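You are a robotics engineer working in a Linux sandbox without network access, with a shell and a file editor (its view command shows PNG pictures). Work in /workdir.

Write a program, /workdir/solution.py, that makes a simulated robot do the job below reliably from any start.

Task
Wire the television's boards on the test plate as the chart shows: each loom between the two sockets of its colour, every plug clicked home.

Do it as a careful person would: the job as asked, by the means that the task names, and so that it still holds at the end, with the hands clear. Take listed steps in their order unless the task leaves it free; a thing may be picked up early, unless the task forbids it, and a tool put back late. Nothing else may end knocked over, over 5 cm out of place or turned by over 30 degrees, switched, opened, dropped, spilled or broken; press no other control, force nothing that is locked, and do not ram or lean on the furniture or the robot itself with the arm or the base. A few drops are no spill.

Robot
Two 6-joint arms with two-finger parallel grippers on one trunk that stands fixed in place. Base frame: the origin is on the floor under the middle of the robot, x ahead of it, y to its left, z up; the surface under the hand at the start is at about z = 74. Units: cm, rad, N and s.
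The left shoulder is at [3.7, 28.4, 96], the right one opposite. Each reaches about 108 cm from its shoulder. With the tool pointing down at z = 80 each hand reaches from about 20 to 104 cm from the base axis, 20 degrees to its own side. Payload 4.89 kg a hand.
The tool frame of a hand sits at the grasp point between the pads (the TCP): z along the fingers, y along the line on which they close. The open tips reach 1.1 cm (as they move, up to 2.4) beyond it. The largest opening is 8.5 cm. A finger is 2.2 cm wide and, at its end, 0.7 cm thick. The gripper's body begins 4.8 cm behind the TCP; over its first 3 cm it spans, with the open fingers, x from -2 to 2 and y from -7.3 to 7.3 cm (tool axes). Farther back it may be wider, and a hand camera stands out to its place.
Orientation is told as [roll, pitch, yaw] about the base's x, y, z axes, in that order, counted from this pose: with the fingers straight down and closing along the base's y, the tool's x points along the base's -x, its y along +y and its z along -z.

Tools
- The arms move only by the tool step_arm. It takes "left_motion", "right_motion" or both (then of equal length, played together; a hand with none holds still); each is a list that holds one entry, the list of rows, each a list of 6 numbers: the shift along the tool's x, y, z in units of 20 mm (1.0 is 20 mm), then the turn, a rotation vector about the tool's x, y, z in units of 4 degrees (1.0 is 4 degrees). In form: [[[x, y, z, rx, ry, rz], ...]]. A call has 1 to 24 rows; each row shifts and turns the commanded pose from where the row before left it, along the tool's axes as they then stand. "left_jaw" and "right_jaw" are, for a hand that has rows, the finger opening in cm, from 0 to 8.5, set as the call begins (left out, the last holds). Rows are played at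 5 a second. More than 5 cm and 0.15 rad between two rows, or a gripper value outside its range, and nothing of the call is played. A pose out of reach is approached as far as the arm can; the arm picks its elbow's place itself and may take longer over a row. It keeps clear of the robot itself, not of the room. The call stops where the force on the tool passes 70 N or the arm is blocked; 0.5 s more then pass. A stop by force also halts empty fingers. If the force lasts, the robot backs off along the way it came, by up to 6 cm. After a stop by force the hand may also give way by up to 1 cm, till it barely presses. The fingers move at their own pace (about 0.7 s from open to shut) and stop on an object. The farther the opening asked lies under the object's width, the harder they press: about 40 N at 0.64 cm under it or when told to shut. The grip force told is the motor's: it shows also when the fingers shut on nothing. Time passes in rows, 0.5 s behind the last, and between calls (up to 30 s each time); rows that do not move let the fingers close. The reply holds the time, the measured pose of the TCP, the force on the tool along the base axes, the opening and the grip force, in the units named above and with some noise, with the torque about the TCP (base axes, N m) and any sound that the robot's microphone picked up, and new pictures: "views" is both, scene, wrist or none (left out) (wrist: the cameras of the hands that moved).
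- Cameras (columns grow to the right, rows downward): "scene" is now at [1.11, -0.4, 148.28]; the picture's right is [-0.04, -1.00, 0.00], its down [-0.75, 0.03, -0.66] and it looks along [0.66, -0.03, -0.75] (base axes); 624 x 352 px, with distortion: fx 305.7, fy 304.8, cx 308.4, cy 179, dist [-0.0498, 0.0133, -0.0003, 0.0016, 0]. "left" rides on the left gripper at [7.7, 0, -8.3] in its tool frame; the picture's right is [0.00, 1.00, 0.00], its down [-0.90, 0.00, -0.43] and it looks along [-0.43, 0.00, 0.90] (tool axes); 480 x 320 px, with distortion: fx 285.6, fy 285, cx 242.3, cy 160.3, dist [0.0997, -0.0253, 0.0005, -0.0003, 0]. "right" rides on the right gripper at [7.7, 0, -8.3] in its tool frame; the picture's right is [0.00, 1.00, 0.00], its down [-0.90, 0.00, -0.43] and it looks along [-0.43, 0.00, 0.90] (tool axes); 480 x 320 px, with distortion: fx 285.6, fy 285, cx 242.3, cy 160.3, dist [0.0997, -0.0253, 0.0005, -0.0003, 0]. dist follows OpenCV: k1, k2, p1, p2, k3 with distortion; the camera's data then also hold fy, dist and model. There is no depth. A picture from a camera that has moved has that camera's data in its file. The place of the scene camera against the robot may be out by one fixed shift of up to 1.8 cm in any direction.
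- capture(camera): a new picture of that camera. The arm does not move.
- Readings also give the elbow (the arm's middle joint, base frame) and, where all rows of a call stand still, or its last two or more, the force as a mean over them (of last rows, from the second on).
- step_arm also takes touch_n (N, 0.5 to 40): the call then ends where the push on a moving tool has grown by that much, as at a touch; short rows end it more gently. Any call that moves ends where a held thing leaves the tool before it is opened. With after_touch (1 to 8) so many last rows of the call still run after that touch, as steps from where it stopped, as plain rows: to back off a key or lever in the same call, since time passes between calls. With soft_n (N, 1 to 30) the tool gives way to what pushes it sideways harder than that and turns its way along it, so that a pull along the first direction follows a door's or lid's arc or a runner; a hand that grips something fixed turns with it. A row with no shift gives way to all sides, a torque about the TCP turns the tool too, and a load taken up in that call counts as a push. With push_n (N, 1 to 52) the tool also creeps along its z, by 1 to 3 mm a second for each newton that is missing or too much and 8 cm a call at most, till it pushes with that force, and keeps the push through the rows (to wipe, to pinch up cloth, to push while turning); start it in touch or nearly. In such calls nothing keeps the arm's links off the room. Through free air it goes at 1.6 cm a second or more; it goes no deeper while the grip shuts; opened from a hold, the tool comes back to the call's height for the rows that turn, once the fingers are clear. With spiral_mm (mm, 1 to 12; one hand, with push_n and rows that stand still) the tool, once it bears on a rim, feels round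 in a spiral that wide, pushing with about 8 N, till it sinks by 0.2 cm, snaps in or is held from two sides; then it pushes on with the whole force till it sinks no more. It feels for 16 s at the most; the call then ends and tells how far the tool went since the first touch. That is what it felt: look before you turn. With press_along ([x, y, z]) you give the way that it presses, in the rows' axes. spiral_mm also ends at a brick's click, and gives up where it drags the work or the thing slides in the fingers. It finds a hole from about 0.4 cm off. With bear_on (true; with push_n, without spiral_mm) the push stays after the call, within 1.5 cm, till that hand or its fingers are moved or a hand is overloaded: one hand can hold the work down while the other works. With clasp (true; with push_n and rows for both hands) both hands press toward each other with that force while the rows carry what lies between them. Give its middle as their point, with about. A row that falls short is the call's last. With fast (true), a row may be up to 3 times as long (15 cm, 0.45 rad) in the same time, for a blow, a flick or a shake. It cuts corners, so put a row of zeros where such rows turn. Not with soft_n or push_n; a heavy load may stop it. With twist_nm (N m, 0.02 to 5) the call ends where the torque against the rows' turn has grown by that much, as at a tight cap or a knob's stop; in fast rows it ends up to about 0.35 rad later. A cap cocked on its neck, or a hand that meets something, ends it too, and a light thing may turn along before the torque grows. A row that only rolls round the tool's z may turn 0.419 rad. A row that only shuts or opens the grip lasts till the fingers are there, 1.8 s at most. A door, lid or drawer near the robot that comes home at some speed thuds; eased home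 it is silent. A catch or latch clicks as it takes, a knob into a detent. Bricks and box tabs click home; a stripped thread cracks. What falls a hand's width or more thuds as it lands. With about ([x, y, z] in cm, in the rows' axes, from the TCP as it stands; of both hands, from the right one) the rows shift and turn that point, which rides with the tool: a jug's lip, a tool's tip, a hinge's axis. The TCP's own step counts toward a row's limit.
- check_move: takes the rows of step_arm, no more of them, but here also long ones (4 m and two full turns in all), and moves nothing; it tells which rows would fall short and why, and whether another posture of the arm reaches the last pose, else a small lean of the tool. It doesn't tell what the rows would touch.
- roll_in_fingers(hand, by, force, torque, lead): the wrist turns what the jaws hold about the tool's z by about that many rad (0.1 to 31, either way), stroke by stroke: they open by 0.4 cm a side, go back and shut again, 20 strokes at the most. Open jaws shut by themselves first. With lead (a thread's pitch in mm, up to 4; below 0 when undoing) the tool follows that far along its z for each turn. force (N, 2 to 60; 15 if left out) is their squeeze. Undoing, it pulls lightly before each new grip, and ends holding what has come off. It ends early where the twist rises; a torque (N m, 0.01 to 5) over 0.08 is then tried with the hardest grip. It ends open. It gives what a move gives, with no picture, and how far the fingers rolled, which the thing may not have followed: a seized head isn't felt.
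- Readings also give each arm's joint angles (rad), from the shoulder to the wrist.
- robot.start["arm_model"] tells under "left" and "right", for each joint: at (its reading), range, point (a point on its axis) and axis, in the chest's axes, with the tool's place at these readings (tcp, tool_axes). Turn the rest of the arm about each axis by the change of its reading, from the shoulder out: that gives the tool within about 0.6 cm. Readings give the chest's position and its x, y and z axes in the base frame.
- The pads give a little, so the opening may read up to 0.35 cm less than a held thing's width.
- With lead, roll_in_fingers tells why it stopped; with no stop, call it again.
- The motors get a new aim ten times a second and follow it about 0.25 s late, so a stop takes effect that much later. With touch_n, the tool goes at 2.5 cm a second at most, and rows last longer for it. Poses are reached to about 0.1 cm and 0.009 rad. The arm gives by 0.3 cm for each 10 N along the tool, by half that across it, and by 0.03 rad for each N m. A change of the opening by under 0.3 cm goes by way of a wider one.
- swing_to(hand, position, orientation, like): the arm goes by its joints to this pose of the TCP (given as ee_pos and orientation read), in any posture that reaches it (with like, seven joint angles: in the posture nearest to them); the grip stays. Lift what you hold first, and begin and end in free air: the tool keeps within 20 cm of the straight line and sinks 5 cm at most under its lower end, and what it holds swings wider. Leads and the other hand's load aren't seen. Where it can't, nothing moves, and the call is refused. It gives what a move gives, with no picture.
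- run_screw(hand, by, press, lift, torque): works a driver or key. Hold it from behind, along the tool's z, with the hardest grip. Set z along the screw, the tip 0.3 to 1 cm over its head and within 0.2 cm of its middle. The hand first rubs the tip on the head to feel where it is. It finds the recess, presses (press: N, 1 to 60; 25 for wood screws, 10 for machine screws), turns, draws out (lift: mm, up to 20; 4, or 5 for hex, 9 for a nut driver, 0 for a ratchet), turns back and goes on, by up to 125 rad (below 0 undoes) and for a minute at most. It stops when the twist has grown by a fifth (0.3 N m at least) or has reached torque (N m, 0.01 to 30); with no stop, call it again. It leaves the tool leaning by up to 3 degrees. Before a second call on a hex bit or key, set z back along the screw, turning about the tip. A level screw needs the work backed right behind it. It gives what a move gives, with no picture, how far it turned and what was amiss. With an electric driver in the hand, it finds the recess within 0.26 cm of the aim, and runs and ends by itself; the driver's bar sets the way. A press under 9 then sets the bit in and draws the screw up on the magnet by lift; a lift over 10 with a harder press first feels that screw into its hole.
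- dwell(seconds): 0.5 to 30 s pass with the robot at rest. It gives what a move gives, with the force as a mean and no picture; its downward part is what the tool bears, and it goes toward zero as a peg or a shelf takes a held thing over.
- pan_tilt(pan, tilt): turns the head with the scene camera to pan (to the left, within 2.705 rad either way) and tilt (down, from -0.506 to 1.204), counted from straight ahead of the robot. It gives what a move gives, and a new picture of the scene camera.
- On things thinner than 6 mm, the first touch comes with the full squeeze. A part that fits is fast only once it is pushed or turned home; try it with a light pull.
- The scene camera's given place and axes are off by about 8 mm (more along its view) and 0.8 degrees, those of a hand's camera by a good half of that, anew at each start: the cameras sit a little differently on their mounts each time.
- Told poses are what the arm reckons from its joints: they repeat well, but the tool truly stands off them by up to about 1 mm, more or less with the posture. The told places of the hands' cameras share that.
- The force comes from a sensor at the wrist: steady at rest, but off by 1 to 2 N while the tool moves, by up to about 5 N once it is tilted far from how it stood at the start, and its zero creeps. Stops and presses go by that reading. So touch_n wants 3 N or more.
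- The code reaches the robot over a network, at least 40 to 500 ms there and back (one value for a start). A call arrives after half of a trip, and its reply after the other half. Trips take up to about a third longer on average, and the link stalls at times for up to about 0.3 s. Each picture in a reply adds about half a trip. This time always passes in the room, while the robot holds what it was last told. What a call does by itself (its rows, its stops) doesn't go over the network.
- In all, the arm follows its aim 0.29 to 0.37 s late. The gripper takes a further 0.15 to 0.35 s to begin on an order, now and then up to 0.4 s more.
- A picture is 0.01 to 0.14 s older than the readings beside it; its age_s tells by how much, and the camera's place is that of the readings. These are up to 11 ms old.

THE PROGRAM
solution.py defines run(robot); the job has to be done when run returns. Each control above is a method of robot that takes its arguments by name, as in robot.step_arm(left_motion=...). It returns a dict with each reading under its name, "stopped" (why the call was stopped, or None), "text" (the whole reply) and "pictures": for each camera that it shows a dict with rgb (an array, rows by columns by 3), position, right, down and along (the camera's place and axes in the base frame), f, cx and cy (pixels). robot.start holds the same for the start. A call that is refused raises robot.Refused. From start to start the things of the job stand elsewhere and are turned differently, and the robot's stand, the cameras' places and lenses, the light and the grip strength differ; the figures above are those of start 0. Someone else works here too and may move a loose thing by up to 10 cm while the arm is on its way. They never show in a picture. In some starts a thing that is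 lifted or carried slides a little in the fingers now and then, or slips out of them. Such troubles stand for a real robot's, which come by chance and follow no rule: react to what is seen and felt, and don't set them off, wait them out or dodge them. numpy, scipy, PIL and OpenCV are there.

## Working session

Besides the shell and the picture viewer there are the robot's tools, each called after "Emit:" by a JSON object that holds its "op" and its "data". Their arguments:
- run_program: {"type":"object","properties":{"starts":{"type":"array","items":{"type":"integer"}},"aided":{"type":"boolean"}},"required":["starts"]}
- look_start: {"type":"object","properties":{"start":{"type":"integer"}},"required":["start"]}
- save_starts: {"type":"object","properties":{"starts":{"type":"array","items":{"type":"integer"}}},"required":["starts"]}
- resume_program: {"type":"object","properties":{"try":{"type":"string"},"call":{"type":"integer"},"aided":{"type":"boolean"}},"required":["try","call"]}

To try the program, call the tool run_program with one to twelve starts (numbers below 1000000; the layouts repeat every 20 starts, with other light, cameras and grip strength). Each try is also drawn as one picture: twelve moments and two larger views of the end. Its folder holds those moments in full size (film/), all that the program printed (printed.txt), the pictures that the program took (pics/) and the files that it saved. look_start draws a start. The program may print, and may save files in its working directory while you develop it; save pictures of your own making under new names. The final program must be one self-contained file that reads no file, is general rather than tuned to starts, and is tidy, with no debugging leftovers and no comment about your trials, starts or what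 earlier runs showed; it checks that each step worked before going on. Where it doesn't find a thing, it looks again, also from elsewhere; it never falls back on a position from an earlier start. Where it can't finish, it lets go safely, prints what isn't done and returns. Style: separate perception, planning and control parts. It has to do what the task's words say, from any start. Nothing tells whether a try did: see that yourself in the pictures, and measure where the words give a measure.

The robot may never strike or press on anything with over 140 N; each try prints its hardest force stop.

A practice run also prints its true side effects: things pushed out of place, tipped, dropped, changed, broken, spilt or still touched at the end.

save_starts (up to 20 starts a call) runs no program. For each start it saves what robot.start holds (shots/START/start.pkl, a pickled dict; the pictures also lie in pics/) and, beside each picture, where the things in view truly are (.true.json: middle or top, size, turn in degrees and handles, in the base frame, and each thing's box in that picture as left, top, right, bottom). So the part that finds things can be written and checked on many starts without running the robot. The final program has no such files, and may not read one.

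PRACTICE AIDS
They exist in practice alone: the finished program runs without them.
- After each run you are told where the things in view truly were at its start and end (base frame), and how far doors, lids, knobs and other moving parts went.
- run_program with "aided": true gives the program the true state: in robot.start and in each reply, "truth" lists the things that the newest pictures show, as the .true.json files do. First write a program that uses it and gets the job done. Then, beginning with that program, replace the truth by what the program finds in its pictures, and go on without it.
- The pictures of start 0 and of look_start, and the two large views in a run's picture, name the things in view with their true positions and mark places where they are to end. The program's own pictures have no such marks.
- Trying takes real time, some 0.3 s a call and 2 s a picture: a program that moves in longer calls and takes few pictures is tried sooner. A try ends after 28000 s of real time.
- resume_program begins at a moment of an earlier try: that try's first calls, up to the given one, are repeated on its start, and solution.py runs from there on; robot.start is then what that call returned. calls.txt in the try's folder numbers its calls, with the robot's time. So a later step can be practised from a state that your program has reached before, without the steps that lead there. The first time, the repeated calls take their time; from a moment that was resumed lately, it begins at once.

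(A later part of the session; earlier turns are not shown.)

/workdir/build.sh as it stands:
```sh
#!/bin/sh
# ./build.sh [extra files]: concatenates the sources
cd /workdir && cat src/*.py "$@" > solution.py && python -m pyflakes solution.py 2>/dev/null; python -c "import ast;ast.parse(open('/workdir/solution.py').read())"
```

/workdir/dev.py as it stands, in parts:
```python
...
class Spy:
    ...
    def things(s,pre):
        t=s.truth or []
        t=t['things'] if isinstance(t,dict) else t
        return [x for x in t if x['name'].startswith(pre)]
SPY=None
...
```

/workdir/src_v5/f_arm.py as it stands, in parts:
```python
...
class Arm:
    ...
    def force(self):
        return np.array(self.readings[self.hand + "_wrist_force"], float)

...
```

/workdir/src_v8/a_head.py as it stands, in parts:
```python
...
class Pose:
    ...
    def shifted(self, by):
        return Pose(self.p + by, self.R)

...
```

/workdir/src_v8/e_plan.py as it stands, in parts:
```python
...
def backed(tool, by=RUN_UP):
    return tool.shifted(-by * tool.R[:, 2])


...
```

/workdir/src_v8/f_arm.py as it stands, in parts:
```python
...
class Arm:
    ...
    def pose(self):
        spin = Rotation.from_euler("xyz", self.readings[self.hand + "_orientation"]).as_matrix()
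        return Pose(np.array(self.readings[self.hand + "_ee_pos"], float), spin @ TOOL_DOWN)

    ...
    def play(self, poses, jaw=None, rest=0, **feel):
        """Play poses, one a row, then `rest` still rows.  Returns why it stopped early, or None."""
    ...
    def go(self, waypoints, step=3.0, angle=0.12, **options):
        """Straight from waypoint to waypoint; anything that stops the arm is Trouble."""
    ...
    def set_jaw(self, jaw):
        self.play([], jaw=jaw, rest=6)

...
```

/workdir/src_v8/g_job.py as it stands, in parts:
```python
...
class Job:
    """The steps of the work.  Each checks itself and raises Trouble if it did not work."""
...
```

Emit:
{"op": "run_program", "data": {"starts": [180,31407,179,7300], "aided": true}}

```text
start 180: the program ran to its end; ended at 571 s after 306 calls; force stops 0; side effects: none; picture: runs/070_start180/film.png
truly, at the start (base frame, cm): red loom middle [61.7, 23.3, 74.3]; red plug middle [61.9, 14.7, 74.5], turned -59.0 degrees; red plug middle [66.3, 16.0, 74.5], turned -121.0 degrees; yellow loom middle [75.0, 21.7, 74.3]; yellow plug middle [74.2, 13.1, 74.5], turned 69.0 degrees; yellow plug middle [78.7, 13.9, 74.5], turned 116.0 degrees; blue loom middle [70.9, -42.6, 74.3]; blue plug middle [68.6, -34.3, 74.5], turned 84.0 degrees; blue plug middle [73.2, -34.3, 74.5], turned 102.0 degrees; green loom middle [60.2, -30.0, 75.0]; green plug middle [53.9, -24.5, 74.5], turned 149.0 degrees; green plug middle [57.7, -21.9, 74.5], turned 164.0 degrees; orange loom middle [86.3, -47.6, 74.3]; orange plug middle [82.0, -40.2, 74.5], turned 26.0 degrees; orange plug middle [86.4, -39.0, 74.5], turned -101.0 degrees
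truly, at the end (base frame, cm): red loom middle [66.3, -7.7, 85.4]; red plug middle [66.0, -3.0, 77.3], turned -179.0 degrees; red plug middle [66.0, -11.5, 77.3], turned 180.0 degrees; yellow loom middle [78.2, 1.6, 84.6]; yellow plug middle [74.7, -3.0, 77.2], turned -179.0 degrees; yellow plug middle [82.9, 3.0, 77.3], turned -179.0 degrees; blue loom middle [74.1, -12.0, 84.5]; blue plug middle [78.5, -11.5, 77.3], turned -180.0 degrees; blue plug middle [71.0, -16.5, 77.2], turned -179.0 degrees; green loom middle [72.5, -21.4, 84.7]; green plug middle [66.1, -21.5, 77.3], turned 179.0 degrees; green plug middle [79.0, -20.0, 77.3], turned -180.0 degrees; orange loom middle [73.6, -28.6, 84.8]; orange plug middle [68.5, -26.8, 77.2], turned -180.0 degrees; orange plug middle [78.0, -27.0, 77.2], turned 178.0 degrees
All five looms are wired.

start 31407: the program ran to its end; ended at 727 s after 344 calls; force stops 0; side effects: none; picture: runs/070_start31407/film.png
truly, at the start (base frame, cm): red loom middle [62.4, 31.9, 74.3]; red plug middle [61.9, 23.4, 74.5], turned -63.0 degrees; red plug middle [66.4, 24.4, 74.5], turned -126.0 degrees; yellow loom middle [80.8, 31.2, 74.3]; yellow plug middle [76.4, 23.9, 74.5], turned 43.0 degrees; yellow plug middle [80.8, 22.6, 74.5], turned 91.0 degrees; blue loom middle [80.0, -35.5, 74.3]; blue plug middle [75.3, -28.4, 74.5], turned 102.0 degrees; blue plug middle [79.6, -26.9, 74.5], turned 120.0 degrees; green loom middle [63.5, -21.9, 74.3]; green plug middle [57.5, -15.8, 74.5], turned -43.0 degrees; green plug middle [61.5, -13.6, 74.5], turned -75.0 degrees; orange loom middle [91.9, -33.6, 74.3]; orange plug middle [92.6, -25.0, 74.5], turned -9.0 degrees; orange plug middle [96.9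, -26.6, 74.5], turned -136.0 degrees
truly, at the end (base frame, cm): red loom middle [71.6, 2.2, 85.3]; red plug middle [71.0, 7.0, 77.2], turned -179.0 degrees; red plug middle [71.0, -1.5, 77.3], turned -180.0 degrees; yellow loom middle [83.2, 11.6, 84.6]; yellow plug middle [79.7, 7.0, 77.3], turned 179.0 degrees; yellow plug middle [87.9, 13.0, 77.2], turned 180.0 degrees; blue loom middle [79.3, -1.7, 84.5]; blue plug middle [83.5, -1.6, 77.4], turned -179.0 degrees; blue plug middle [76.0, -6.5, 77.2], turned -179.0 degrees; green loom middle [78.0, -12.2, 84.6]; green plug middle [71.0, -11.5, 77.3], turned 179.0 degrees; green plug middle [84.0, -10.0, 77.2], turned -179.0 degrees; orange loom middle [78.6, -18.5, 84.9]; orange plug middle [73.5, -16.8, 77.2], turned -180.0 degrees; orange plug middle [83.0, -17.0, 77.2], turned 179.0 degrees
All five looms are wired.

start 179: the program ran to its end; ended at 682 s after 333 calls; force stops 0; side effects: none; picture: runs/070_start179/film.png
truly, at the start (base frame, cm): red loom middle [58.8, 42.5, 74.3]; red plug middle [53.1, 36.1, 74.5], turned -102.0 degrees; red plug middle [57.2, 34.1, 74.5], turned -165.0 degrees; yellow loom middle [72.0, 44.7, 74.3]; yellow plug middle [66.2, 38.4, 74.5], turned 32.0 degrees; yellow plug middle [70.3, 36.3, 74.5], turned 80.0 degrees; blue loom middle [64.9, -25.0, 74.3]; blue plug middle [63.0, -16.6, 74.5], turned 81.0 degrees; blue plug middle [67.6, -16.9, 74.5], turned 99.0 degrees; green loom middle [52.9, -22.1, 74.3]; green plug middle [47.5, -15.5, 74.5], turned -47.0 degrees; green plug middle [51.7, -13.6, 74.5], turned -79.0 degrees; orange loom middle [86.8, -18.7, 74.3]; orange plug middle [82.2, -11.5, 74.5], turned 28.0 degrees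; orange plug middle [86.6, -10.2, 74.5], turned -99.0 degrees; wiring chart middle [87.9, 17.4, 87.3], turned -93.0 degrees
truly, at the end (base frame, cm): red loom middle [56.4, 12.3, 85.4]; red plug middle [56.0, 17.0, 77.2], turned 180.0 degrees; red plug middle [56.0, 8.5, 77.3], turned 180.0 degrees; yellow loom middle [68.3, 21.5, 84.6]; yellow plug middle [64.7, 17.0, 77.3], turned -179.0 degrees; yellow plug middle [72.9, 23.0, 77.3], turned -180.0 degrees; blue loom middle [64.0, 7.9, 84.6]; blue plug middle [68.4, 8.5, 77.3], turned -180.0 degrees; blue plug middle [61.0, 3.5, 77.2], turned -180.0 degrees; green loom middle [62.7, -2.1, 84.7]; green plug middle [56.0, -1.5, 77.2], turned -180.0 degrees; green plug middle [68.9, 0.0, 77.3], turned 179.0 degrees; orange loom middle [63.4, -8.5, 84.9]; orange plug middle [58.5, -6.8, 77.2], turned -180.0 degrees; orange plug middle [68.0, -7.0, 77.3], turned 179.0 degrees; screen cloth middle [75.9, 62.8, 75.3], its own corners [[64.1, 52.4, 74.1], [85.2, 52.4, 74.1], [86.9, 72.1, 74.4], [65.1, 72.6, 74.2]], 43% lying open
All five looms are wired.

start 7300: the program ran to its end; ended at 626 s after 304 calls; force stops 0; side effects: none; picture: runs/070_start7300/film.png
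truly, at the start (base frame, cm): red loom middle [61.7, 23.3, 74.3]; red plug middle [61.9, 14.7, 74.5], turned -59.0 degrees; red plug middle [66.3, 16.0, 74.5], turned -121.0 degrees; yellow loom middle [75.0, 21.7, 74.3]; yellow plug middle [74.2, 13.1, 74.5], turned 69.0 degrees; yellow plug middle [78.7, 13.9, 74.5], turned 116.0 degrees; blue loom middle [70.9, -42.6, 74.3]; blue plug middle [68.6, -34.3, 74.5], turned 84.0 degrees; blue plug middle [73.2, -34.3, 74.5], turned 102.0 degrees; green loom middle [60.2, -30.0, 75.0]; green plug middle [53.9, -24.5, 74.5], turned 149.0 degrees; green plug middle [57.7, -21.9, 74.5], turned 164.0 degrees; orange loom middle [86.3, -47.6, 74.3]; orange plug middle [82.0, -40.2, 74.5], turned 26.0 degrees; orange plug middle [86.4, -39.0, 74.5], turned -101.0 degrees
truly, at the end (base frame, cm): red loom middle [66.4, -7.8, 85.3]; red plug middle [66.0, -3.0, 77.3], turned -179.0 degrees; red plug middle [66.0, -11.5, 77.2], turned -179.0 degrees; yellow loom middle [78.2, 1.7, 84.5]; yellow plug middle [74.7, -3.0, 77.2], turned 178.0 degrees; yellow plug middle [82.9, 3.0, 77.2], turned -179.0 degrees; blue loom middle [74.2, -12.0, 84.5]; blue plug middle [78.5, -11.5, 77.3], turned 180.0 degrees; blue plug middle [71.0, -16.5, 77.2], turned -179.0 degrees; green loom middle [72.6, -21.6, 84.7]; green plug middle [66.1, -21.5, 77.3], turned 180.0 degrees; green plug middle [79.0, -20.0, 77.3], turned 180.0 degrees; orange loom middle [73.6, -28.6, 84.8]; orange plug middle [68.5, -26.8, 77.2], turned 180.0 degrees; orange plug middle [78.0, -27.0, 77.2], turned 179.0 degrees
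All five looms are wired.
```

```bash
cd /workdir && grep -h "creep\|opening .* off" runs/070_start180/log.txt | cut -c1-230; echo; sed -n 1,45p runs/070_start31407/log.txt | cut -c1-260
```

```text
   creep right False from [0 -1.13 0.86] to [0.01 0.13 0] force [-1.50 0.10 1.70] -> [-0.90 0 2.50] open 4.11 goal z 76.32 low 74.12 []
   opening 2.79 off [0.01 0.12 0]
   creep right False from [-0.92 0.07 1.06] to [0.04 0.05 -0.07] force [0 0.60 2.30] -> [0 0.80 2.30] open 4.08 goal z 78.34 low 75.83 []
   opening 2.79 off [0.02 0.03 -0.06]
   creep right False from [0.74 -1.04 0.77] to [0.10 -0.11 0] force [-1.50 0.30 0.40] -> [-0.30 -0.90 4.00] open 2.79 goal z 76.27 low 73.99 []
   opening 1.53 off [0.08 -0.02 0.04]
   creep right False from [-0.97 0.46 0.92] to [-0.01 -0.01 -0.05] force [1.20 0.70 2.30] -> [0.10 0.90 2.10] open 2.48 goal z 77.18 low 74.41 []
   opening 1.56 off [-0.02 0 0.06]
   creep right False from [0 -0.01 1.35] to [0.03 -0.01 -0.04] force [-0.30 -0.50 0.80] -> [-0.30 -0.20 3.30] open 1.50 goal z 76.48 low 74.00 []
   opening 0.31 off [-0.07 -0.01 -0.05]
   creep right True from [0.03 0 0.84] to [-0.01 -0.02 -0.05] force [0.40 -1.10 0.20] -> [0.20 -0.50 0.90] open 0.31 goal z 76.48  []
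   creep right False from [-0.02 -0.04 1.46] to [-0.05 -0.02 -0.02] force [0.10 -0.20 0.40] -> [0.20 -0.80 0.10] open 1.53 goal z 76.48 low 74.02 []
   opening 0.31 off [-0.05 -0.02 -0.03]
   creep right False from [0.03 0.03 0.99] to [0.01 0.05 0.02] force [-0.30 -0.40 0.20] -> [-0.10 -0.60 0.80] open 0.31 goal z 76.48  []
   creep right False from [0.01 -1.25 0.75] to [-0.04 -0.12 -0.02] force [-0.70 1.40 2.30] -> [-0.40 -0.60 5.00] open 3.43 goal z 76.26 low 73.99 []
   opening 2.07 off [-0.06 -0.08 0.03]
   creep right False from [-0.82 0.04 1.22] to [0.03 0.03 -0.04] force [0.60 0.40 3.00] -> [-0.10 0.60 2.80] open 3.37 goal z 77.38 low 74.77 []
   opening 2.11 off [0.03 0.03 -0.03]
   creep left False from [-0.18 1.04 1.11] to [0.03 -0.17 0.21] force [-1.00 2.50 0.30] -> [-0.60 2.30 0.70] open 3.13 goal z 76.27 low 74.22 []
   opening 1.80 off [0.03 -0.17 0.22]
   creep left False from [-0.76 -0.03 1.16] to [0.03 0.02 -0.03] force [0.40 1.50 0] -> [0.30 1.70 0.90] open 3.09 goal z 77.28 low 74.66 []
   opening 1.80 off [0.02 0.02 -0.02]
   creep left False from [-0.36 1.19 0.90] to [0.06 0.09 0.02] force [-1.60 2.20 1.30] -> [-1.10 1.50 1.20] open 3.43 goal z 76.26 low 74.02 []
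   opening 2.41 off [0.05 0.09 0.03]
   creep left False from [-0.72 0.15 1.22] to [0.10 -0.02 -0.07] force [-0.30 2.30 0.20] -> [-1.20 1.90 1.40] open 3.67 goal z 79.83 low 76.79 []
   opening 2.41 off [0.09 -0.03 -0.08]

[0] find_bench
   plate [78.54 -1.02 73.96] 0.26 chart [16.50 3.80 0] [9, 4, 5, 6, 9, 3, 5, 6]
[23] first_plug blue
[26] untangle right blue
   untangle -> False
   plan_first P([-3.32 -27.32 0.50] a[-0.29 0.96 0] n[0 0 1.00]) twin [0 4.61 0.10] (0.7, 8.3) swing 0 top 24
   plan_first P([-3.37 -27.33 0.50] a[-0.30 0.95 0] n[0 0 1.00]) twin [0 4.64 0.05] (0.7, 8.3) swing 0 top 24
[32] close_on right P([-3.37 -27.33 0.50] a[-0.30 0.95 0] n[0 0 1.00]) G(slant55 at[0.48 0 -0.60] play0.65 c0.34)
   creep right False from [0.19 -1.03 0.68] to [-0.18 0.16 -0.10] force [-1.10 -0.30 1.10] -> [-1.00 -1.20 0.60] open 4.12 goal z 76.32 low 74.02 []
   opening 2.80 off [-0.15 0.15 -0.01]
   hang [0.42 4.50 -12.50] [[5.47 3.89 19.44] y180 t1, [5.90 8.39 6.94] y178 t18]
[40] plug_in right blue 0 G(slant55 at[0.48 0 -0.60] play0.65 c0.34)
   refine 0.66 by [0 0.01 -0.14] [0 0 0] P([4.91 -0.35 5.97] a[0 0 -1.00] n[-1.00 0 0]) truth [[4.76 -0.30 5.94] y180 t1]
   press (4,) True went [-0.10 -0.30 -1.05] force [3.90 2.50 9.00] opening 2.80
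   truth [[4.85 -0.50 3.44] y-180 t6, [5.99 8.09 1.94] y-168 t30]
[46] second_plug blue
[46] look_closely right blue [84.21 6.81 75.91]
      [53] check: right hand would fall short: row 1 (row 1: joint 3 at its end (1 is at the shoulder); short by 3.2 cm and 0.436 rad; no clear posture reaches the last pose from
   look_closely -> [P([6.38 8.09 1.75] a[0.51 0.10 -0.85] n[-0.84 -0.17 -0.52]) [. . .]]
   truth [[4.85 -0.50 3.44] y-180 t6, [5.99 8.09 1.94] y-168 t30]
      [57] check: right hand would fall short: row 2, 3, 4, 5, 6 (row 2: joint 6 at its end (1 is at the shoulder); short by 0.4 cm and 0.384 rad; another posture of the arm reac
   refine 0.53 by [0.04 -0.03 -0.10] [1.00 0 -1.00] P([6.30 8.04 1.82] a[0.51 0.08 -0.85] n[-0.83 -0.18 -0.52]) truth [[5.99 8.09 1.94] y-168 t30]
[67] close_on right P([6.30 8.04 1.82] a[0.51 0.08 -0.85] n[-0.83 -0.18 -0.52]) G(slant62 at[0 -0.50 -0.97] play0.35 c0.64)
      [71] ["stopped in row 5 (right hand): the force on the tool changed by as much as was asked; the commanded pose now lies on the row's line, as far along as the tool got"]
   creep right True from [-0.79 -0.75 0.75] to [-0.42 -0.17 -0.03] force [0.50 0.50 2.60] -> [0.70 0.60 2.70] open 1.68 goal z 78.48 low 75.31 []
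   creep right False from [-0.42 -0.17 -0.03] to [-0.01 -0.04 -0.01] force [0.70 0.60 2.70] -> [0.60 0 2.30] open 1.68 goal z 78.48 low 75.33 []
   opening 1.01 off [-0.02 -0.04 0]
[74] plug_in right blue 1 G(slant62 at[0 -0.50 -0.97] play0.35 c0.64)
   refine 0.37 by [-0.08 0 -1.24] [0 2.00 0] P([-2.38 -5.51 7.00] a[-0.04 0 -1.00] n[-1.00 0 0.04]) truth [[-2.57 -4.87 6.24] y-180 t23]
   press (4,) True went [-0.05 -1.05 -2.09] force [-0.10 0.40 3.30] opening 1.01
   truth [[4.95 -0.60 3.44] y-179 t2, [-2.57 -5.47 3.24] y-179 t0]
[80] first_plug green
      [81] check: right hand would fall short: row 1 (row 1: joint 6 at its end (1 is at the shoulder); short by 14.4 cm and 1.815 rad; another posture of the arm reaches the las
      [82] check: right hand would fall short: row 1 (row 1: joint 6 at its end (1 is at the shoulder); short by 13.6 cm and 1.71 rad; another posture of the arm reaches the last
      [83] check: right hand would fall short: row 1 (row 1: joint 6 at its end (1 is at the shoulder); short by 21.5 cm and 1.868 rad; another posture of the arm reaches the las
[94] search right green [[61.58 -13.66 74.46] [64.57 -6.08 73.96] [88.57 -5.97 73.96] [64.68 -31.08 73.96]] 2
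   search -> [P([-20.99 -14.73 0.50] a[-0.46 0.89 0] n[0 0 1.00]) P([-16.96 -12.51 0.50] a[-0.47 0.88 0] n[0 0 1.00])]
   truth [[-21.11 -14.68 0.54] y-43 t90, [-17.10 -12.50 0.54] y-75 t90]
[108] untangle right green
   untangle -> False
   plan_first P([-16.96 -12.51 0.50] a[-0.47 0.88 0] n[0 0 1.00]) twin [0 -4.60 -0.06] (0, -13.2) swing 0 top 23
   plan_first P([-17.00 -12.48 0.50] a[-0.48 0.88 0] n[0 0 1.00]) twin [0 -4.59 -0.01] (0, -13.2) swing 0 top 23
[114] close_on right P([-17.00 -12.48 0.50] a[-0.48 0.88 0] n[0 0 1.00]) G(slant55 at[0.40 0 0.04] play0.65 c0.12)
   creep right False from [0.59 -1.06 0.82] to [0.05 -0.02 0.05] force [-1.50 0.20 0.10] -> [-2.60 -2.40 1.80] open 2.77 goal z 76.26 low 74.04 []
   opening 1.48 off [0 0.09 0.06]
```

```bash
cd /workdir && cat src/b_plate.py; cat runs/069_start180/pics/241_left.json
```

```text
# =============================================================================================
# PERCEPTION
# =============================================================================================

class View:
    """A picture with its camera; `mount` corrects the camera's told place, in its own axes."""

    def __init__(self, picture, mount=None):
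        self.rgb = np.asarray(picture["rgb"], np.float32)
        axes = np.column_stack([picture["right"], picture["down"], picture["along"]])
        self.told = Pose(np.asarray(picture["position"], float), Rotation.from_matrix(axes).as_matrix())
        self.pose = self.told if mount is None else self.told.nudged(mount)
        self.focal = np.array([picture["f"], picture.get("fy", picture["f"])], float)
        self.centre = np.array([picture["cx"], picture["cy"]], float)
        self.dist = np.asarray(picture.get("dist", np.zeros(5)), float)
        self.size = np.array(self.rgb.shape[1::-1])
        self.cues = {}

    def project(self, points, pose=None):
        """Pixels of base-frame points; those behind or far beside the lens land off the picture."""
        q = (pose or self.pose).local(points)
        depth = np.maximum(q[..., 2], 1e-3)
        x, y = q[..., 0] / depth, q[..., 1] / depth
        r2 = np.minimum(x * x + y * y, 1.6)
        k1, k2, p1, p2, k3 = self.dist
        gain = 1 + r2 * (k1 + r2 * (k2 + r2 * k3))
        x, y = np.clip(x, -3, 3), np.clip(y, -3, 3)
        u = x * gain + 2 * p1 * x * y + p2 * (r2 + 2 * x * x)
        v = y * gain + p1 * (r2 + 2 * y * y) + 2 * p2 * x * y
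        return np.stack([u, v], -1) * self.focal + self.centre

    def rays(self, pixels):
        """Base-frame directions of the rays through pixels, scaled to a depth of one."""
        lens = np.array([[self.focal[0], 0, self.centre[0]], [0, self.focal[1], self.centre[1]], [0, 0, 1]])
        flat = cv2.undistortPoints(np.asarray(pixels, float).reshape(-1, 1, 2), lens, self.dist)[:, 0]
        return np.column_stack([flat, np.ones(len(flat))]) @ self.pose.R.T

    def shows(self, pixels, margin=0):
        return np.all((pixels >= margin) & (pixels <= self.size - 1 - margin), axis=-1)

    def scale_at(self, point):
        """Pixels per cm at a point."""
        return self.focal[0] / max(self.pose.local(point)[2], 1.0)


def sample(image, pixels):
    """Bilinear readings of an image at an array of pixels; zero off the picture."""
    shape = pixels.shape[:-1]
    flat = pixels.reshape(-1, 2).astype(np.float32)
    count = len(flat)
    flat = np.concatenate([flat, np.zeros((-count % 1024, 2), np.float32)]).reshape(-1, 1024, 2)
    out = cv2.remap(image, flat, None, cv2.INTER_LINEAR, borderMode=cv2.BORDER_CONSTANT)
    return out.reshape((-1,) + image.shape[2:])[:count].reshape(shape + image.shape[2:])


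def level_grid(frame, xs, ys, z=0.0):
    gx, gy = np.meshgrid(xs, ys, indexing="ij")
    return frame.apply(np.stack([gx, gy, np.full_like(gx, z)], -1))


def step_up(x):
    return 0.5 + 0.5 * np.tanh(x)


def colourness(rgb, colour):
    """How strongly pixels lean towards a loom's colour; about zero for white, grey and black."""
    r, g, b = rgb[..., 0], rgb[..., 1], rgb[..., 2]
    return {"red": r - g, "orange": r - b, "yellow": (r + g) / 2 - b,
            "green": g - (r + b) / 2, "blue": b - r}[colour]


def plate_pose(x, y, yaw, z=TABLE_Z):
    return Pose(np.array([x, y, z]), turn(yaw * Z))


def beside_plate(plate, points, margin=0):
    return np.any(abs(plate.local(points)[..., :2]) > np.add(PLATE_HALF, margin), axis=-1)


def find_plate(view):
    """Rough pose of the plate, from the pattern of its green and brown boards; or None."""
    cell = 0.4
    xs, ys = np.arange(25, 125, cell), np.arange(-70, 70, cell)
    top = sample(view.rgb, view.project(level_grid(plate_pose(0, 0, 0), xs, ys, BOARD_Z)))
    r, g, b = np.moveaxis(top / (top.sum(-1, keepdims=True) + 40), -1, 0)
    seen = np.dstack([np.clip(g - np.maximum(r, b), 0, 0.08), np.clip(r - g - 0.03, 0, 0.08)])
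    reach = np.arange(-26, 26.01, cell)
    best = (0.55, None)
    for yaw in np.radians(np.arange(-24, 25, 2)):
        at = level_grid(plate_pose(0, 0, -yaw), reach[22:-22], reach)
        pattern = np.zeros(at.shape[:2] + (2,), np.float32)
        for layer, boards in enumerate((GREEN_BOARDS, BROWN_BOARDS)):
            for x0, x1, y0, y1 in boards:
                pattern[(at[..., 0] > x0) & (at[..., 0] < x1) & (at[..., 1] > y0) & (at[..., 1] < y1), layer] = 1
        match = cv2.matchTemplate(seen.astype(np.float32), pattern, cv2.TM_CCOEFF_NORMED)
        i, j = np.unravel_index(np.argmax(match), match.shape)
        if match[i, j] > best[0]:
            best = (match[i, j], plate_pose(xs[i] - reach[22], ys[j] - reach[0], yaw))
    return best[1]


def find_chart(view, plate):
    """The middle of the chart's foot as a pose in the plate's frame, or None."""
    cell = 0.3
    xs, ys = np.arange(9, 36, cell), np.arange(-52, 52, cell)
    pale = sample(cv2.GaussianBlur(view.rgb, (0, 0), 0.6).min(-1), view.project(level_grid(plate, xs, ys)))
    seen = step_up((pale / (np.percentile(pale, 92) + 1) - 0.75) / 0.08).astype(np.float32)
    deep, wide = np.arange(-6, 9, cell), np.arange(-27, 27, cell)
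    best = (0.35, None)
    for yaw in np.radians(np.arange(-14, 15, 1)):
        x, y, _ = np.moveaxis(level_grid(plate_pose(0, 0, -yaw), deep, wide), -1, 0)
        sheet = (x > 0) & (x < 3) & (abs(y) < CHART_HALF_WIDTH)
        round_it = (x > -1.2) & (x < 3) & (abs(y) < CHART_HALF_WIDTH + 4) & ~sheet
        pattern = (sheet / sheet.sum() - round_it / round_it.sum()).astype(np.float32)
        match = cv2.matchTemplate(np.pad(seen, ((20, 0), (0, 0))), pattern, cv2.TM_CCORR)
        i, j = np.unravel_index(np.argmax(match), match.shape)
        if match[i, j] > best[0]:
            best = (match[i, j], plate_pose(xs[0] + (i - 20) * cell - deep[0], ys[j] - wide[0], yaw, 0.0))
    return best[1]


def behind_chart(view, foot, points):
    """Which points the chart, whose drawn looms look much like real ones, hides from a view."""
    sheet = foot.nudged([0, 0, 0, 0, CHART_LEAN, 0])
    eye, points = sheet.local(view.pose.p), sheet.local(points)
    share = eye[0] / np.minimum(eye[0] - points[:, 0], -1e-6)
    _, aside, up = (eye + share[:, None] * (points - eye)).T
    return (0 < share) & (share < 1) & (abs(aside) < CHART_HALF_WIDTH) & (up < CHART_LENGTH)


def mouth_match(view, plate, colour, mouth, reach, cell):
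    """Likeness to a socket's top (a coloured frame round a grey mouth) for shifts up to `reach`."""
    half_x, half_y = 0.40, PLUG_WIDTH[colour] / 2 - 0.07
    nx, ny, n = round((half_x + 0.2) / cell), round((half_y + 0.19) / cell), round(reach / cell)
    gx, gy = np.meshgrid(np.arange(-nx, nx + 1) * cell, np.arange(-ny, ny + 1) * cell, indexing="ij")
    soft = 0.9 / view.scale_at(plate.apply(mouth))
    pattern = -(1 + np.tanh((half_x - abs(gx)) / soft)) * (1 + np.tanh((half_y - abs(gy)) / soft))
    points = level_grid(plate, mouth[0] + np.arange(-nx - n, nx + n + 1) * cell,
                        mouth[1] + np.arange(-ny - n, ny + n + 1) * cell, mouth[2])
    seen = sample(colourness(view.rgb, colour), view.project(points))
    seen = np.maximum(seen, 0).astype(np.float32)
    pattern = (pattern - pattern.mean()).astype(np.float32)
    depth = cv2.matchTemplate(seen, pattern, cv2.TM_CCORR) / np.sum(pattern ** 2) * 4
    return cv2.matchTemplate(seen, pattern, cv2.TM_CCOEFF_NORMED) * np.clip(depth / 20, 0, 1)


def all_sockets():
    return [(colour, k, np.array(mouth)) for colour, pair in SOCKETS.items() for k, mouth in enumerate(pair)]


def align_plate(view, plate, reach=4.0):
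    """The plate shifted and turned to where its sockets show in a view from above."""
    cell = 0.1
    maps = [(mouth, cv2.dilate(np.maximum(mouth_match(view, plate, colour, mouth, reach + 1.5, cell), 0) ** 3,
                               np.ones((5, 5))))
            for colour, _, mouth in all_sockets()]
    n, rim = round(reach / cell), round(1.5 / cell)
    best = (-1, None)
    for yaw in np.radians(np.arange(-4, 4.1, 0.5)):
        total = 0
        for mouth, match in maps:
            i, j = rim + np.round((turn(yaw * Z) @ mouth - mouth)[:2] / cell).astype(int)
            total = total + match[i:i + 2 * n + 1, j:j + 2 * n + 1]
        total = cv2.blur(total, (3, 3))
        i, j = np.unravel_index(np.argmax(total), total.shape)
        if total[i, j] > best[0]:
            best = (total[i, j], plate.nudged([(i - n) * cell, (j - n) * cell, 0, 0, 0, yaw]))
    return best[1]


def spot_mouths(view, plate, reach, wanted=None):
    """{(colour, index): pixel} of the empty socket mouths seen within `reach` of their places."""
    cell, found = 0.03, {}
    for colour, k, mouth in all_sockets():
        centre = plate.apply(mouth)
        scale = view.scale_at(centre)
        if (wanted is not None and (colour, k) not in wanted) or unit(view.pose.p - centre)[2] < 0.4:
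            continue
        if not view.shows(view.project(centre), scale * (PLUG_WIDTH[colour] / 2 + 0.4)):
            continue
        match = mouth_match(view, plate, colour, mouth, reach, cell)
        i, j = np.unravel_index(np.argmax(match), match.shape)
        if match[i, j] < 0.75 or min(i, j) == 0 or max(i, j) == len(match) - 1:
            continue
        peak = [k0 + 0.5 * (a - c) / min(a - 2 * b + c, -1e-9)
                for k0, (a, b, c) in ((i, match[i - 1:i + 2, j]), (j, match[i, j - 1:j + 2]))]
        shift = (np.array(peak) - len(match) // 2) * cell
        found[colour, k] = view.project(plate.apply(mouth + np.append(shift, 0)))
    return found


class Survey:
    """The plate's pose and the hand cameras' true mounts, fitted to all sightings of sockets."""

    def __init__(self, plate):
        self.plate = plate
        self.mount = {hand: np.zeros(6) for hand in HANDS}
        self.sightings = []

    def add(self, hand, view, mouths):
        if len(mouths) >= 2:
            places = np.array([SOCKETS[colour][k] for colour, k in mouths])
            self.sightings.append((hand, view, places, np.array(list(mouths.values()))))

    def count(self, hand):
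        return sum(1 for sighting in self.sightings if sighting[0] == hand)

    def solve(self):
        """Refit; each view may stand a little off its told pose, as the arm does."""
        def misfit(x):
            plate = plate_pose(*x[:4])
            mounts = dict(zip(HANDS, x[4:16].reshape(2, 6)))
            out = [[(x[3] - TABLE_Z) / 0.15], x[4:16] / np.tile([0.5] * 3 + [0.01] * 3, 2) * 0.5]
            for (hand, view, places, pixels), slack in zip(self.sightings, x[16:].reshape(-1, 3)):
                camera = view.told.nudged(mounts[hand]).shifted(slack)
                out += [(view.project(plate.apply(places), camera) - pixels).ravel() / 0.4, slack / 0.05]
            return np.concatenate(out)

        first = np.concatenate([self.plate.p[:2], [rotvec_of(self.plate.R)[2], self.plate.p[2]],
                                *self.mount.values(), np.zeros(3 * len(self.sightings))])
        x = least_squares(misfit, first, loss="soft_l1", x_scale="jac").x
        self.plate = plate_pose(*x[:4])
        self.mount = dict(zip(HANDS, x[4:16].reshape(2, 6)))


{"position": [76.69, 23.43, 91.53], "right": [-0.9819, -0.1892, -0.0012], "down": [-0.1637, 0.8524, -0.4966], "along": [0.0949, -0.4875, -0.8679], "f": 285.6, "cx": 242.3, "cy": 160.3, "fy": 285.0, "dist": [0.0997, -0.0253, 0.0005, -0.0003, 0], "model": "radial", "age_s": 0.039}
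```

```bash
cd /workdir && sed -n 38,48p runs/070_start31407/calls.txt; grep -h "truth \[\[" runs/070_start*/log.txt | grep -o "\[[-0-9. ]* 3\.[0-9]*\] y[-0-9]* t[0-9]*" | awk '{print $3,$5}' | sort | uniq -c; cat > tmp/x1.py <<'E'
def _run(robot):
    print(robot.start['text'])
    job=Job(robot); arm=job.arms['right']; arm.jaw=0
    def tr():
        robot.capture(camera='right'); print([(x['name'],x['centre'],x['tilt']) for x in SPY.things('blue plug')])
    tr(); p0=arm.pose.p
    for k in range(8):
        arm.play([arm.aim.shifted(0.12*Z)],rest=3); print(k,arm.pose.p-p0,arm.force,arm.heard[-1:],arm.opening); tr()
        if arm.force[2]<-14: break
E
./build.sh dev.py tmp/x1.py
```

```text
38 77.8 s step_arm
39 77.8 s capture
40 82.2 s step_arm
41 83.5 s step_arm
42 83.7 s capture
43 85.4 s step_arm
44 102.9 s step_arm
45 105.9 s step_arm
46 108.3 s step_arm
47 108.5 s check_move
48 110.6 s step_arm
      3 3.23] t0
      3 3.23] t1
      1 3.23] t2
     14 3.24] t0
      8 3.24] t1
      4 3.24] t2
      3 3.24] t3
      4 3.30] t0
      2 3.30] t1
      1 3.30] t2
      1 3.30] t3
      3 3.33] t1
      4 3.33] t2
      4 3.33] t3
      2 3.33] t5
      5 3.34] t1
      1 3.34] t2
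      1 3.34] t3
      1 3.34] t4
      1 3.40] t1
      3 3.40] t2
      1 3.40] t3
      3 3.40] t4
      1 3.40] t5
      2 3.40] t6
      1 3.40] t9
      1 3.44] t2
      2 3.44] t6
      3 3.93] t15
```

Emit:
{"op": "resume_program", "data": {"try": "070_start31407", "call": 44, "aided": true}}

```text
start 31407: the program ran to its end; ended at 116 s after 17 calls; force stops 0; side effects: blue loom a is still touched; picture: runs/071_start31407/film.png
truly, at the start (base frame, cm): red loom middle [62.4, 31.9, 74.3]; red plug middle [61.9, 23.4, 74.5], turned -63.0 degrees; red plug middle [66.4, 24.4, 74.5], turned -126.0 degrees; yellow loom middle [80.8, 31.2, 74.3]; yellow plug middle [76.4, 23.9, 74.5], turned 43.0 degrees; yellow plug middle [80.8, 22.6, 74.5], turned 91.0 degrees; blue loom middle [80.0, -35.5, 74.3]; blue plug middle [75.3, -28.4, 74.5], turned 102.0 degrees; blue plug middle [79.6, -26.9, 74.5], turned 120.0 degrees; green loom middle [63.5, -21.9, 74.3]; green plug middle [57.5, -15.8, 74.5], turned -43.0 degrees; green plug middle [61.5, -13.6, 74.5], turned -75.0 degrees; orange loom middle [91.9, -33.6, 74.3]; orange plug middle [92.6, -25.0, 74.5], turned -9.0 degrees; orange plug middle [96.9, -26.6, 74.5], turned -136.0 degrees
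truly, at the end (base frame, cm): red loom middle [62.4, 31.9, 74.3]; red plug middle [61.9, 23.4, 74.5], turned -63.0 degrees; red plug middle [66.4, 24.4, 74.5], turned -126.0 degrees; yellow loom middle [80.8, 31.2, 74.3]; yellow plug middle [76.4, 23.9, 74.5], turned 43.0 degrees; yellow plug middle [80.8, 22.6, 74.5], turned 91.0 degrees; blue loom middle [81.6, 3.6, 84.2]; blue plug middle [83.4, -1.5, 77.4], turned -180.0 degrees; blue plug middle [84.6, 7.1, 75.9], turned -168.0 degrees; green loom middle [63.5, -21.9, 74.3]; green plug middle [57.5, -15.8, 74.5], turned -43.0 degrees; green plug middle [61.5, -13.6, 74.5], turned -75.0 degrees; orange loom middle [91.9, -33.6, 74.3]; orange plug middle [92.6, -25.0, 74.5], turned -9.0 degrees; orange plug middle [96.9, -26.6, 74.5], turned -136.0 degrees; wiring chart middle [104.3, 2.5, 87.3], turned -91.0 degrees
time: 102.9
left_ee_pos: [49.86, 55.99, 107.87]
left_orientation: [0.0, 0.003, 0.0]
left_wrist_force: [-1.0, -0.3, -0.3]
left_mean force: [-0.44, -0.14, 0.08]
left_torque: [0.03, -0.13, 0.01]
left_grip_width: 8.51
left_gripper_force: 0.0
left_joint angles: [-0.602, -0.108, 0.0, 1.836, 1.726, 1.573, -0.604]
left_elbow: [2.6, 38.79, 138.31]
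right_ee_pos: [81.5, -1.62, 79.61]
right_orientation: [0.014, -0.637, 0.01]
right_wrist_force: [3.9, 2.5, 9.0]
right_mean force: [1.26, 1.52, 8.9]
right_torque: [-0.05, 0.17, -0.05]
right_grip_width: 2.8
right_gripper_force: 22.6
right_joint angles: [0.393, 0.965, 0.0, 1.36, 2.93, 1.782, 0.312]
right_elbow: [38.0, -28.0, 120.18]
right joints allow a turn about the tool's z of: [2.618, -3.316]
the right tool went since the first touch: [-0.16, -0.24, -0.72]
chest position: [-0.01, -0.0, 96.0]
chest axes: [[1.0, 0.0, 0.0002], [0.0, 1.0, 0.0], [-0.0002, 0.0, 1.0]]
head pan, tilt: [0.017, 0.817]
heard: snap
[('blue plug', [83.4, -1.5, 77.4], 6), ('blue plug', [84.5, 7.1, 75.9], 30)]
0 [0 0.01 0] [3.30 2.70 7.60] [] 2.8
[('blue plug', [83.4, -1.5, 77.4], 6), ('blue plug', [84.5, 7.1, 75.9], 30)]
1 [0 0.01 0] [4.30 3.20 5.70] [] 2.8
[('blue plug', [83.4, -1.5, 77.4], 6), ('blue plug', [84.5, 7.1, 75.9], 30)]
2 [0.01 0.01 0] [4.90 3.40 3.80] [] 2.8
[('blue plug', [83.4, -1.5, 77.4], 6), ('blue plug', [84.5, 7.1, 75.9], 30)]
3 [0.03 0 0.01] [4.90 4.20 0.60] [] 2.8
[('blue plug', [83.4, -1.5, 77.4], 6), ('blue plug', [84.5, 7.1, 75.9], 30)]
4 [0.03 0 0.02] [4.80 4.50 -1.00] [] 2.8
[('blue plug', [83.4, -1.5, 77.4], 6), ('blue plug', [84.5, 7.1, 75.9], 30)]
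5 [0.04 0 0.02] [5.00 5.10 -2.50] [] 2.8
[('blue plug', [83.4, -1.5, 77.4], 6), ('blue plug', [84.6, 7.1, 75.9], 29)]
6 [0.04 0 0.03] [5.50 5.40 -4.20] [] 2.8
[('blue plug', [83.4, -1.5, 77.4], 6), ('blue plug', [84.6, 7.1, 75.9], 29)]
7 [0.04 -0.01 0.03] [5.80 5.50 -5.80] [] 2.8
[('blue plug', [83.4, -1.5, 77.4], 6), ('blue plug', [84.6, 7.1, 75.9], 29)]
```

```bash
cd /workdir && cat runs/071*/printed.txt | cut -c1-400; for s in 179 180 7300 31407; do echo == $s; grep -A1 "press (" runs/070_start$s/log.txt | grep -v '^--' | cut -c1-150; done
```

```text
time: 102.9
left_ee_pos: [49.86, 55.99, 107.87]
left_orientation: [0.0, 0.003, 0.0]
left_wrist_force: [-1.0, -0.3, -0.3]
left_mean force: [-0.44, -0.14, 0.08]
left_torque: [0.03, -0.13, 0.01]
left_grip_width: 8.51
left_gripper_force: 0.0
left_joint angles: [-0.602, -0.108, 0.0, 1.836, 1.726, 1.573, -0.604]
left_elbow: [2.6, 38.79, 138.31]
right_ee_pos: [81.5, -1.62, 79.61]
right_orientation: [0.014, -0.637, 0.01]
right_wrist_force: [3.9, 2.5, 9.0]
right_mean force: [1.26, 1.52, 8.9]
right_torque: [-0.05, 0.17, -0.05]
right_grip_width: 2.8
right_gripper_force: 22.6
right_joint angles: [0.393, 0.965, 0.0, 1.36, 2.93, 1.782, 0.312]
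right_elbow: [38.0, -28.0, 120.18]
right joints allow a turn about the tool's z of: [2.618, -3.316]
the right tool went since the first touch: [-0.16, -0.24, -0.72]
chest position: [-0.01, -0.0, 96.0]
chest axes: [[1.0, 0.0, 0.0002], [0.0, 1.0, 0.0], [-0.0002, 0.0, 1.0]]
head pan, tilt: [0.017, 0.817]
heard: snap
[('blue plug', [83.4, -1.5, 77.4], 6), ('blue plug', [84.5, 7.1, 75.9], 30)]
0 [0 0.01 0] [3.30 2.70 7.60] [] 2.8
[('blue plug', [83.4, -1.5, 77.4], 6), ('blue plug', [84.5, 7.1, 75.9], 30)]
1 [0 0.01 0] [4.30 3.20 5.70] [] 2.8
[('blue plug', [83.4, -1.5, 77.4], 6), ('blue plug', [84.5, 7.1, 75.9], 30)]
2 [0.01 0.01 0] [4.90 3.40 3.80] [] 2.8
[('blue plug', [83.4, -1.5, 77.4], 6), ('blue plug', [84.5, 7.1, 75.9], 30)]
3 [0.03 0 0.01] [4.90 4.20 0.60] [] 2.8
[('blue plug', [83.4, -1.5, 77.4], 6), ('blue plug', [84.5, 7.1, 75.9], 30)]
4 [0.03 0 0.02] [4.80 4.50 -1.00] [] 2.8
[('blue plug', [83.4, -1.5, 77.4], 6), ('blue plug', [84.5, 7.1, 75.9], 30)]
5 [0.04 0 0.02] [5.00 5.10 -2.50] [] 2.8
[('blue plug', [83.4, -1.5, 77.4], 6), ('blue plug', [84.6, 7.1, 75.9], 29)]
6 [0.04 0 0.03] [5.50 5.40 -4.20] [] 2.8
[('blue plug', [83.4, -1.5, 77.4], 6), ('blue plug', [84.6, 7.1, 75.9], 29)]
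7 [0.04 -0.01 0.03] [5.80 5.50 -5.80] [] 2.8
[('blue plug', [83.4, -1.5, 77.4], 6), ('blue plug', [84.6, 7.1, 75.9], 29)]
== 179
   press (4,) True went [-0.38 -0.11 -1.05] force [-1.40 0.80 2.10] opening 2.81
   truth [[4.86 -0.53 3.40] y180 t9, [5.54 8.18 2.00] y178 t20]
   press (4,) True went [-0.16 0.20 -0.95] force [0.10 0.70 2.30] opening 2.81
   truth [[4.86 -0.53 3.40] y-180 t5, [-2.53 -5.54 3.30] y-180 t1]
   press (4,) True went [-0.35 -0.12 -1.01] force [-0.70 1.50 2.40] opening 1.48
   truth [[4.89 -22.03 1.30] y151 t39, [5.37 -9.03 3.40] y179 t6]
   press (4,) True went [-0.18 -0.06 -0.88] force [0.70 -0.20 2.10] opening 0.99
   truth [[-7.52 -10.55 3.30] y-180 t1, [5.37 -9.03 3.40] y179 t4]
   press (4,) True went [-0.18 0.02 -0.89] force [-1.00 1.30 2.40] opening 2.09
   truth [[4.60 -25.13 1.50] y-180 t8, [4.38 -16.03 3.40] y177 t4]
   press (4,) True went [-0.03 -0.08 -0.97] force [-0.40 1.50 2.70] opening 2.09
   truth [[-5.02 -15.84 3.30] y-180 t0, [4.48 -16.03 3.40] y179 t2]
   press (4,) True went [-0.52 0 -1.20] force [-0.40 -1.90 1.20] opening 1.80
   truth [[9.72 22.48 1.50] y-179 t9, [9.33 13.98 3.30] y-180 t3]
   press (4,) True went [0.05 -0.02 -0.86] force [-0.10 -0.40 1.70] opening 1.80
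   truth [[1.14 7.87 3.40] y-179 t3, [9.33 13.98 3.40] y-180 t1]
   press (4,) True went [-0.18 -0.01 -0.97] force [1.40 -0.90 2.00] opening 2.41
   truth [[-7.56 7.95 3.30] y180 t0, [-7.54 -1.45 4.00] y-179 t15]
   press (4,) True went [0.16 0.01 -0.88] force [-0.90 -1.30 0.90] opening 2.41
   truth [[-7.56 7.95 3.30] y180 t0, [-7.54 -0.55 3.30] y180 t2]
== 180
   press (4,) True went [-0.29 -0.13 -1.12] force [0 0.70 4.30] opening 2.79
   truth [[4.86 -0.56 3.33] y-179 t5, [5.69 8.04 1.93] y177 t15]
   press (4,) True went [-0.03 0.11 -0.89] force [-0.10 1.00 3.20] opening 2.79
   truth [[4.96 -0.56 3.33] y-180 t3, [-2.56 -5.53 3.23] y-179 t0]
   press (4,) True went [-0.17 0.04 -0.89] force [-0.50 0.60 4.70] opening 1.50
   truth [[4.19 -22.05 1.43] y167 t35, [5.33 -9.06 3.33] y-179 t3]
   press (4,) True went [-0.10 0.02 -0.79] force [-1.20 1.40 2.70] opening 1.53
   truth [[-7.47 -10.52 3.33] y178 t5, [5.43 -9.06 3.33] y-179 t2]
   press (4,) True went [-0.21 0.02 -0.82] force [-3.60 -0.80 4.50] opening 2.07
   truth [[4.58 -25.26 1.33] y179 t0, [4.41 -16.06 3.23] y178 t1]
   press (4,) True went [-0.10 -0.03 -0.99] force [0.30 0.30 3.70] opening 2.11
   truth [[-5.09 -15.82 3.23] y-180 t1, [4.41 -16.06 3.23] y178 t0]
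   press (4,) True went [-0.51 0.04 -1.29] force [-0.70 1.60 1.50] opening 1.80
   truth [[9.53 22.83 1.43] y-179 t5, [9.40 13.93 3.33] y-180 t3]
   press (4,) True went [-0.01 -0.09 -1.02] force [0.80 0.90 2.20] opening 1.80
   truth [[1.18 7.96 3.23] y-179 t1, [9.40 13.93 3.33] y-179 t2]
   press (4,) True went [-0.19 -0.06 -1.02] force [0.40 1.90 3.70] opening 2.45
   truth [[-7.52 7.98 3.23] y-179 t2, [-7.44 -1.22 3.93] y-176 t15]
   press (4,) True went [0.08 0.03 -0.91] force [-0.40 1.60 1.70] opening 2.41
   truth [[-7.52 7.98 3.33] y-179 t1, [-7.54 -0.52 3.33] y180 t1]
== 7300
   press (4,) True went [-0.12 0 -1.17] force [0.80 0.90 0.90] opening 2.81
   truth [[4.91 -0.53 3.34] y179 t3, [5.86 8.06 2.04] y178 t8]
   press (4,) True went [-0.02 0.11 -0.91] force [1.40 1.40 1.20] opening 2.81
   truth [[5.01 -0.54 3.34] y179 t1, [-2.52 -5.49 3.24] y-180 t1]
   press (4,) True went [-0.14 0.03 -0.97] force [0.50 1.40 0.10] opening 1.48
   truth [[4.19 -22.03 1.44] y164 t35, [5.46 -9.04 3.24] y-180 t2]
   press (4,) True went [-0.11 0.08 -0.92] force [0.50 1.00 1.70] opening 1.51
   truth [[-7.45 -10.46 3.34] y180 t4, [5.46 -9.04 3.34] y-180 t1]
   press (4,) True went [-0.31 0.01 -0.99] force [0 0.70 -0.30] opening 2.12
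   truth [[4.87 -24.24 1.44] y-180 t5, [4.42 -16.03 3.24] y179 t1]
   press (4,) True went [-0.16 0.01 -0.96] force [1.00 1.40 0.80] opening 2.09
   truth [[-5.08 -15.78 3.24] y180 t2, [4.42 -16.03 3.24] y179 t0]
   press (4,) True went [-0.30 -0.04 -1.40] force [-0.90 -1.30 0.80] opening 1.80
   truth [[9.64 22.94 1.44] y-179 t3, [9.49 13.94 3.24] y-179 t2]
   press (4,) True went [0 -0.01 -1.00] force [-0.40 -1.20 0.40] opening 1.80
   truth [[1.26 7.99 3.24] y178 t1, [9.49 13.94 3.24] y-179 t0]
   press (4,) True went [-0.17 0.03 -0.99] force [-0.60 -1.00 0.10] opening 2.39
   truth [[-7.44 8.04 3.24] y-178 t2, [-7.09 -1.27 4.04] y-176 t2]
   press (4,) True went [-0.09 0.01 -0.99] force [-0.50 0.20 -0.50] opening 2.39
   truth [[-7.44 8.04 3.34] y-179 t1, [-7.49 -0.46 3.24] y-179 t1]
== 31407
   press (4,) True went [-0.10 -0.30 -1.05] force [3.90 2.50 9.00] opening 2.80
   truth [[4.85 -0.50 3.44] y-180 t6, [5.99 8.09 1.94] y-168 t30]
   press (4,) True went [-0.05 -1.05 -2.09] force [-0.10 0.40 3.30] opening 1.01
   truth [[4.95 -0.60 3.44] y-179 t2, [-2.57 -5.47 3.24] y-179 t0]
   press (4,) True went [-0.04 -0.07 -0.92] force [2.20 1.20 3.20] opening 1.48
   truth [[5.45 -22.01 1.44] y-180 t26, [5.41 -9.01 3.24] y-179 t0]
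   press (4,) True went [-0.04 0.04 -0.85] force [2.20 0.50 2.50] opening 1.51
   truth [[-7.59 -10.45 3.24] y179 t3, [5.41 -9.01 3.24] y-179 t0]
   press (4,) True went [-0.13 -0.03 -0.93] force [2.40 1.20 3.70] opening 2.07
   truth [[4.64 -25.00 1.34] y-179 t0, [4.38 -16.00 3.24] y179 t1]
   press (4,) True went [-0.06 0.04 -1.00] force [-1.30 1.30 4.10] opening 2.07
   truth [[-5.12 -15.76 3.24] y-180 t1, [4.38 -16.00 3.24] y179 t0]
   press (4,) True went [-0.07 -0.14 -0.99] force [-0.70 0.20 0.80] opening 1.79
   truth [[9.36 23.08 1.44] y-178 t1, [9.42 13.98 3.24] y180 t1]
   press (4,) True went [-0.06 -0.06 -0.91] force [2.00 -0.80 0.30] opening 1.79
   truth [[1.19 8.01 3.24] y179 t3, [9.42 13.98 3.24] y180 t0]
   press (4,) True went [-0.24 0.03 -1.00] force [1.90 -0.20 -0.70] opening 2.41
   truth [[-7.51 8.05 3.24] y-179 t0, [-6.95 -1.35 4.04] y-175 t8]
   press (4,) True went [-0.05 0.05 -0.89] force [1.90 -0.30 1.00] opening 2.41
   truth [[-7.51 8.05 3.24] y-179 t0, [-7.55 -0.45 3.24] y-180 t3]
```

```bash
cd /workdir && cat > tmp/x1.py <<'E'
def _run(robot):
    job=Job(robot); arm=job.arms['right']; arm.jaw=0
    def tr():
        robot.capture(camera='right'); print([(x['name'],x['centre'],x['tilt']) for x in SPY.things('blue plug')])
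    tr(); p0=arm.pose.p
    arm.play([], rest=8, push_n=22, soft_n=2, press_along=[float(v) for v in arm.aim.R.T @ -Z]); print(arm.pose.p-p0,arm.force,arm.heard,arm.opening,arm.readings['time']); tr()
    arm.set_jaw(4.1); print(arm.pose.p-p0,arm.force); tr()
    arm.go([backed(arm.aim,6)]); tr()
E
./build.sh dev.py tmp/x1.py
```

```text
(no output)
```

Emit:
{"op": "resume_program", "data": {"try": "070_start31407", "call": 44, "aided": true}}

```text
start 31407: the program ran to its end; ended at 110 s after 7 calls; force stops 0; side effects: none; picture: runs/072_start31407/film.png
truly, at the start (base frame, cm): red loom middle [62.4, 31.9, 74.3]; red plug middle [61.9, 23.4, 74.5], turned -63.0 degrees; red plug middle [66.4, 24.4, 74.5], turned -126.0 degrees; yellow loom middle [80.8, 31.2, 74.3]; yellow plug middle [76.4, 23.9, 74.5], turned 43.0 degrees; yellow plug middle [80.8, 22.6, 74.5], turned 91.0 degrees; blue loom middle [80.0, -35.5, 74.3]; blue plug middle [75.3, -28.4, 74.5], turned 102.0 degrees; blue plug middle [79.6, -26.9, 74.5], turned 120.0 degrees; green loom middle [63.5, -21.9, 74.3]; green plug middle [57.5, -15.8, 74.5], turned -43.0 degrees; green plug middle [61.5, -13.6, 74.5], turned -75.0 degrees; orange loom middle [91.9, -33.6, 74.3]; orange plug middle [92.6, -25.0, 74.5], turned -9.0 degrees; orange plug middle [96.9, -26.6, 74.5], turned -136.0 degrees
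truly, at the end (base frame, cm): red loom middle [62.4, 31.9, 74.3]; red plug middle [61.9, 23.4, 74.5], turned -63.0 degrees; red plug middle [66.4, 24.4, 74.5], turned -126.0 degrees; yellow loom middle [80.8, 31.2, 74.3]; yellow plug middle [76.4, 23.9, 74.5], turned 43.0 degrees; yellow plug middle [80.8, 22.6, 74.5], turned 91.0 degrees; blue loom middle [82.0, 3.6, 84.3]; blue plug middle [83.4, -1.5, 77.3], turned -180.0 degrees; blue plug middle [84.6, 7.1, 75.9], turned -168.0 degrees; green loom middle [63.5, -21.9, 74.3]; green plug middle [57.5, -15.8, 74.5], turned -43.0 degrees; green plug middle [61.5, -13.6, 74.5], turned -75.0 degrees; orange plug middle [92.6, -25.0, 74.5], turned -9.0 degrees; orange plug middle [96.9, -26.6, 74.5], turned -136.0 degrees; wiring chart middle [104.3, 2.5, 87.3], turned -91.0 degrees
[('blue plug', [83.4, -1.5, 77.4], 6), ('blue plug', [84.5, 7.1, 75.9], 30)]
[0.03 0.03 -0.24] [0.40 2.20 20.60] [] 2.8 105.4
[('blue plug', [83.4, -1.5, 77.2], 6), ('blue plug', [84.6, 7.1, 75.9], 29)]
[0.05 0.04 -0.32] [2.70 0.90 1.30]
[('blue plug', [83.4, -1.5, 77.3], 4), ('blue plug', [84.6, 7.1, 75.9], 26)]
[('blue plug', [83.4, -1.5, 77.3], 4), ('blue plug', [84.6, 7.1, 75.9], 26)]
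```

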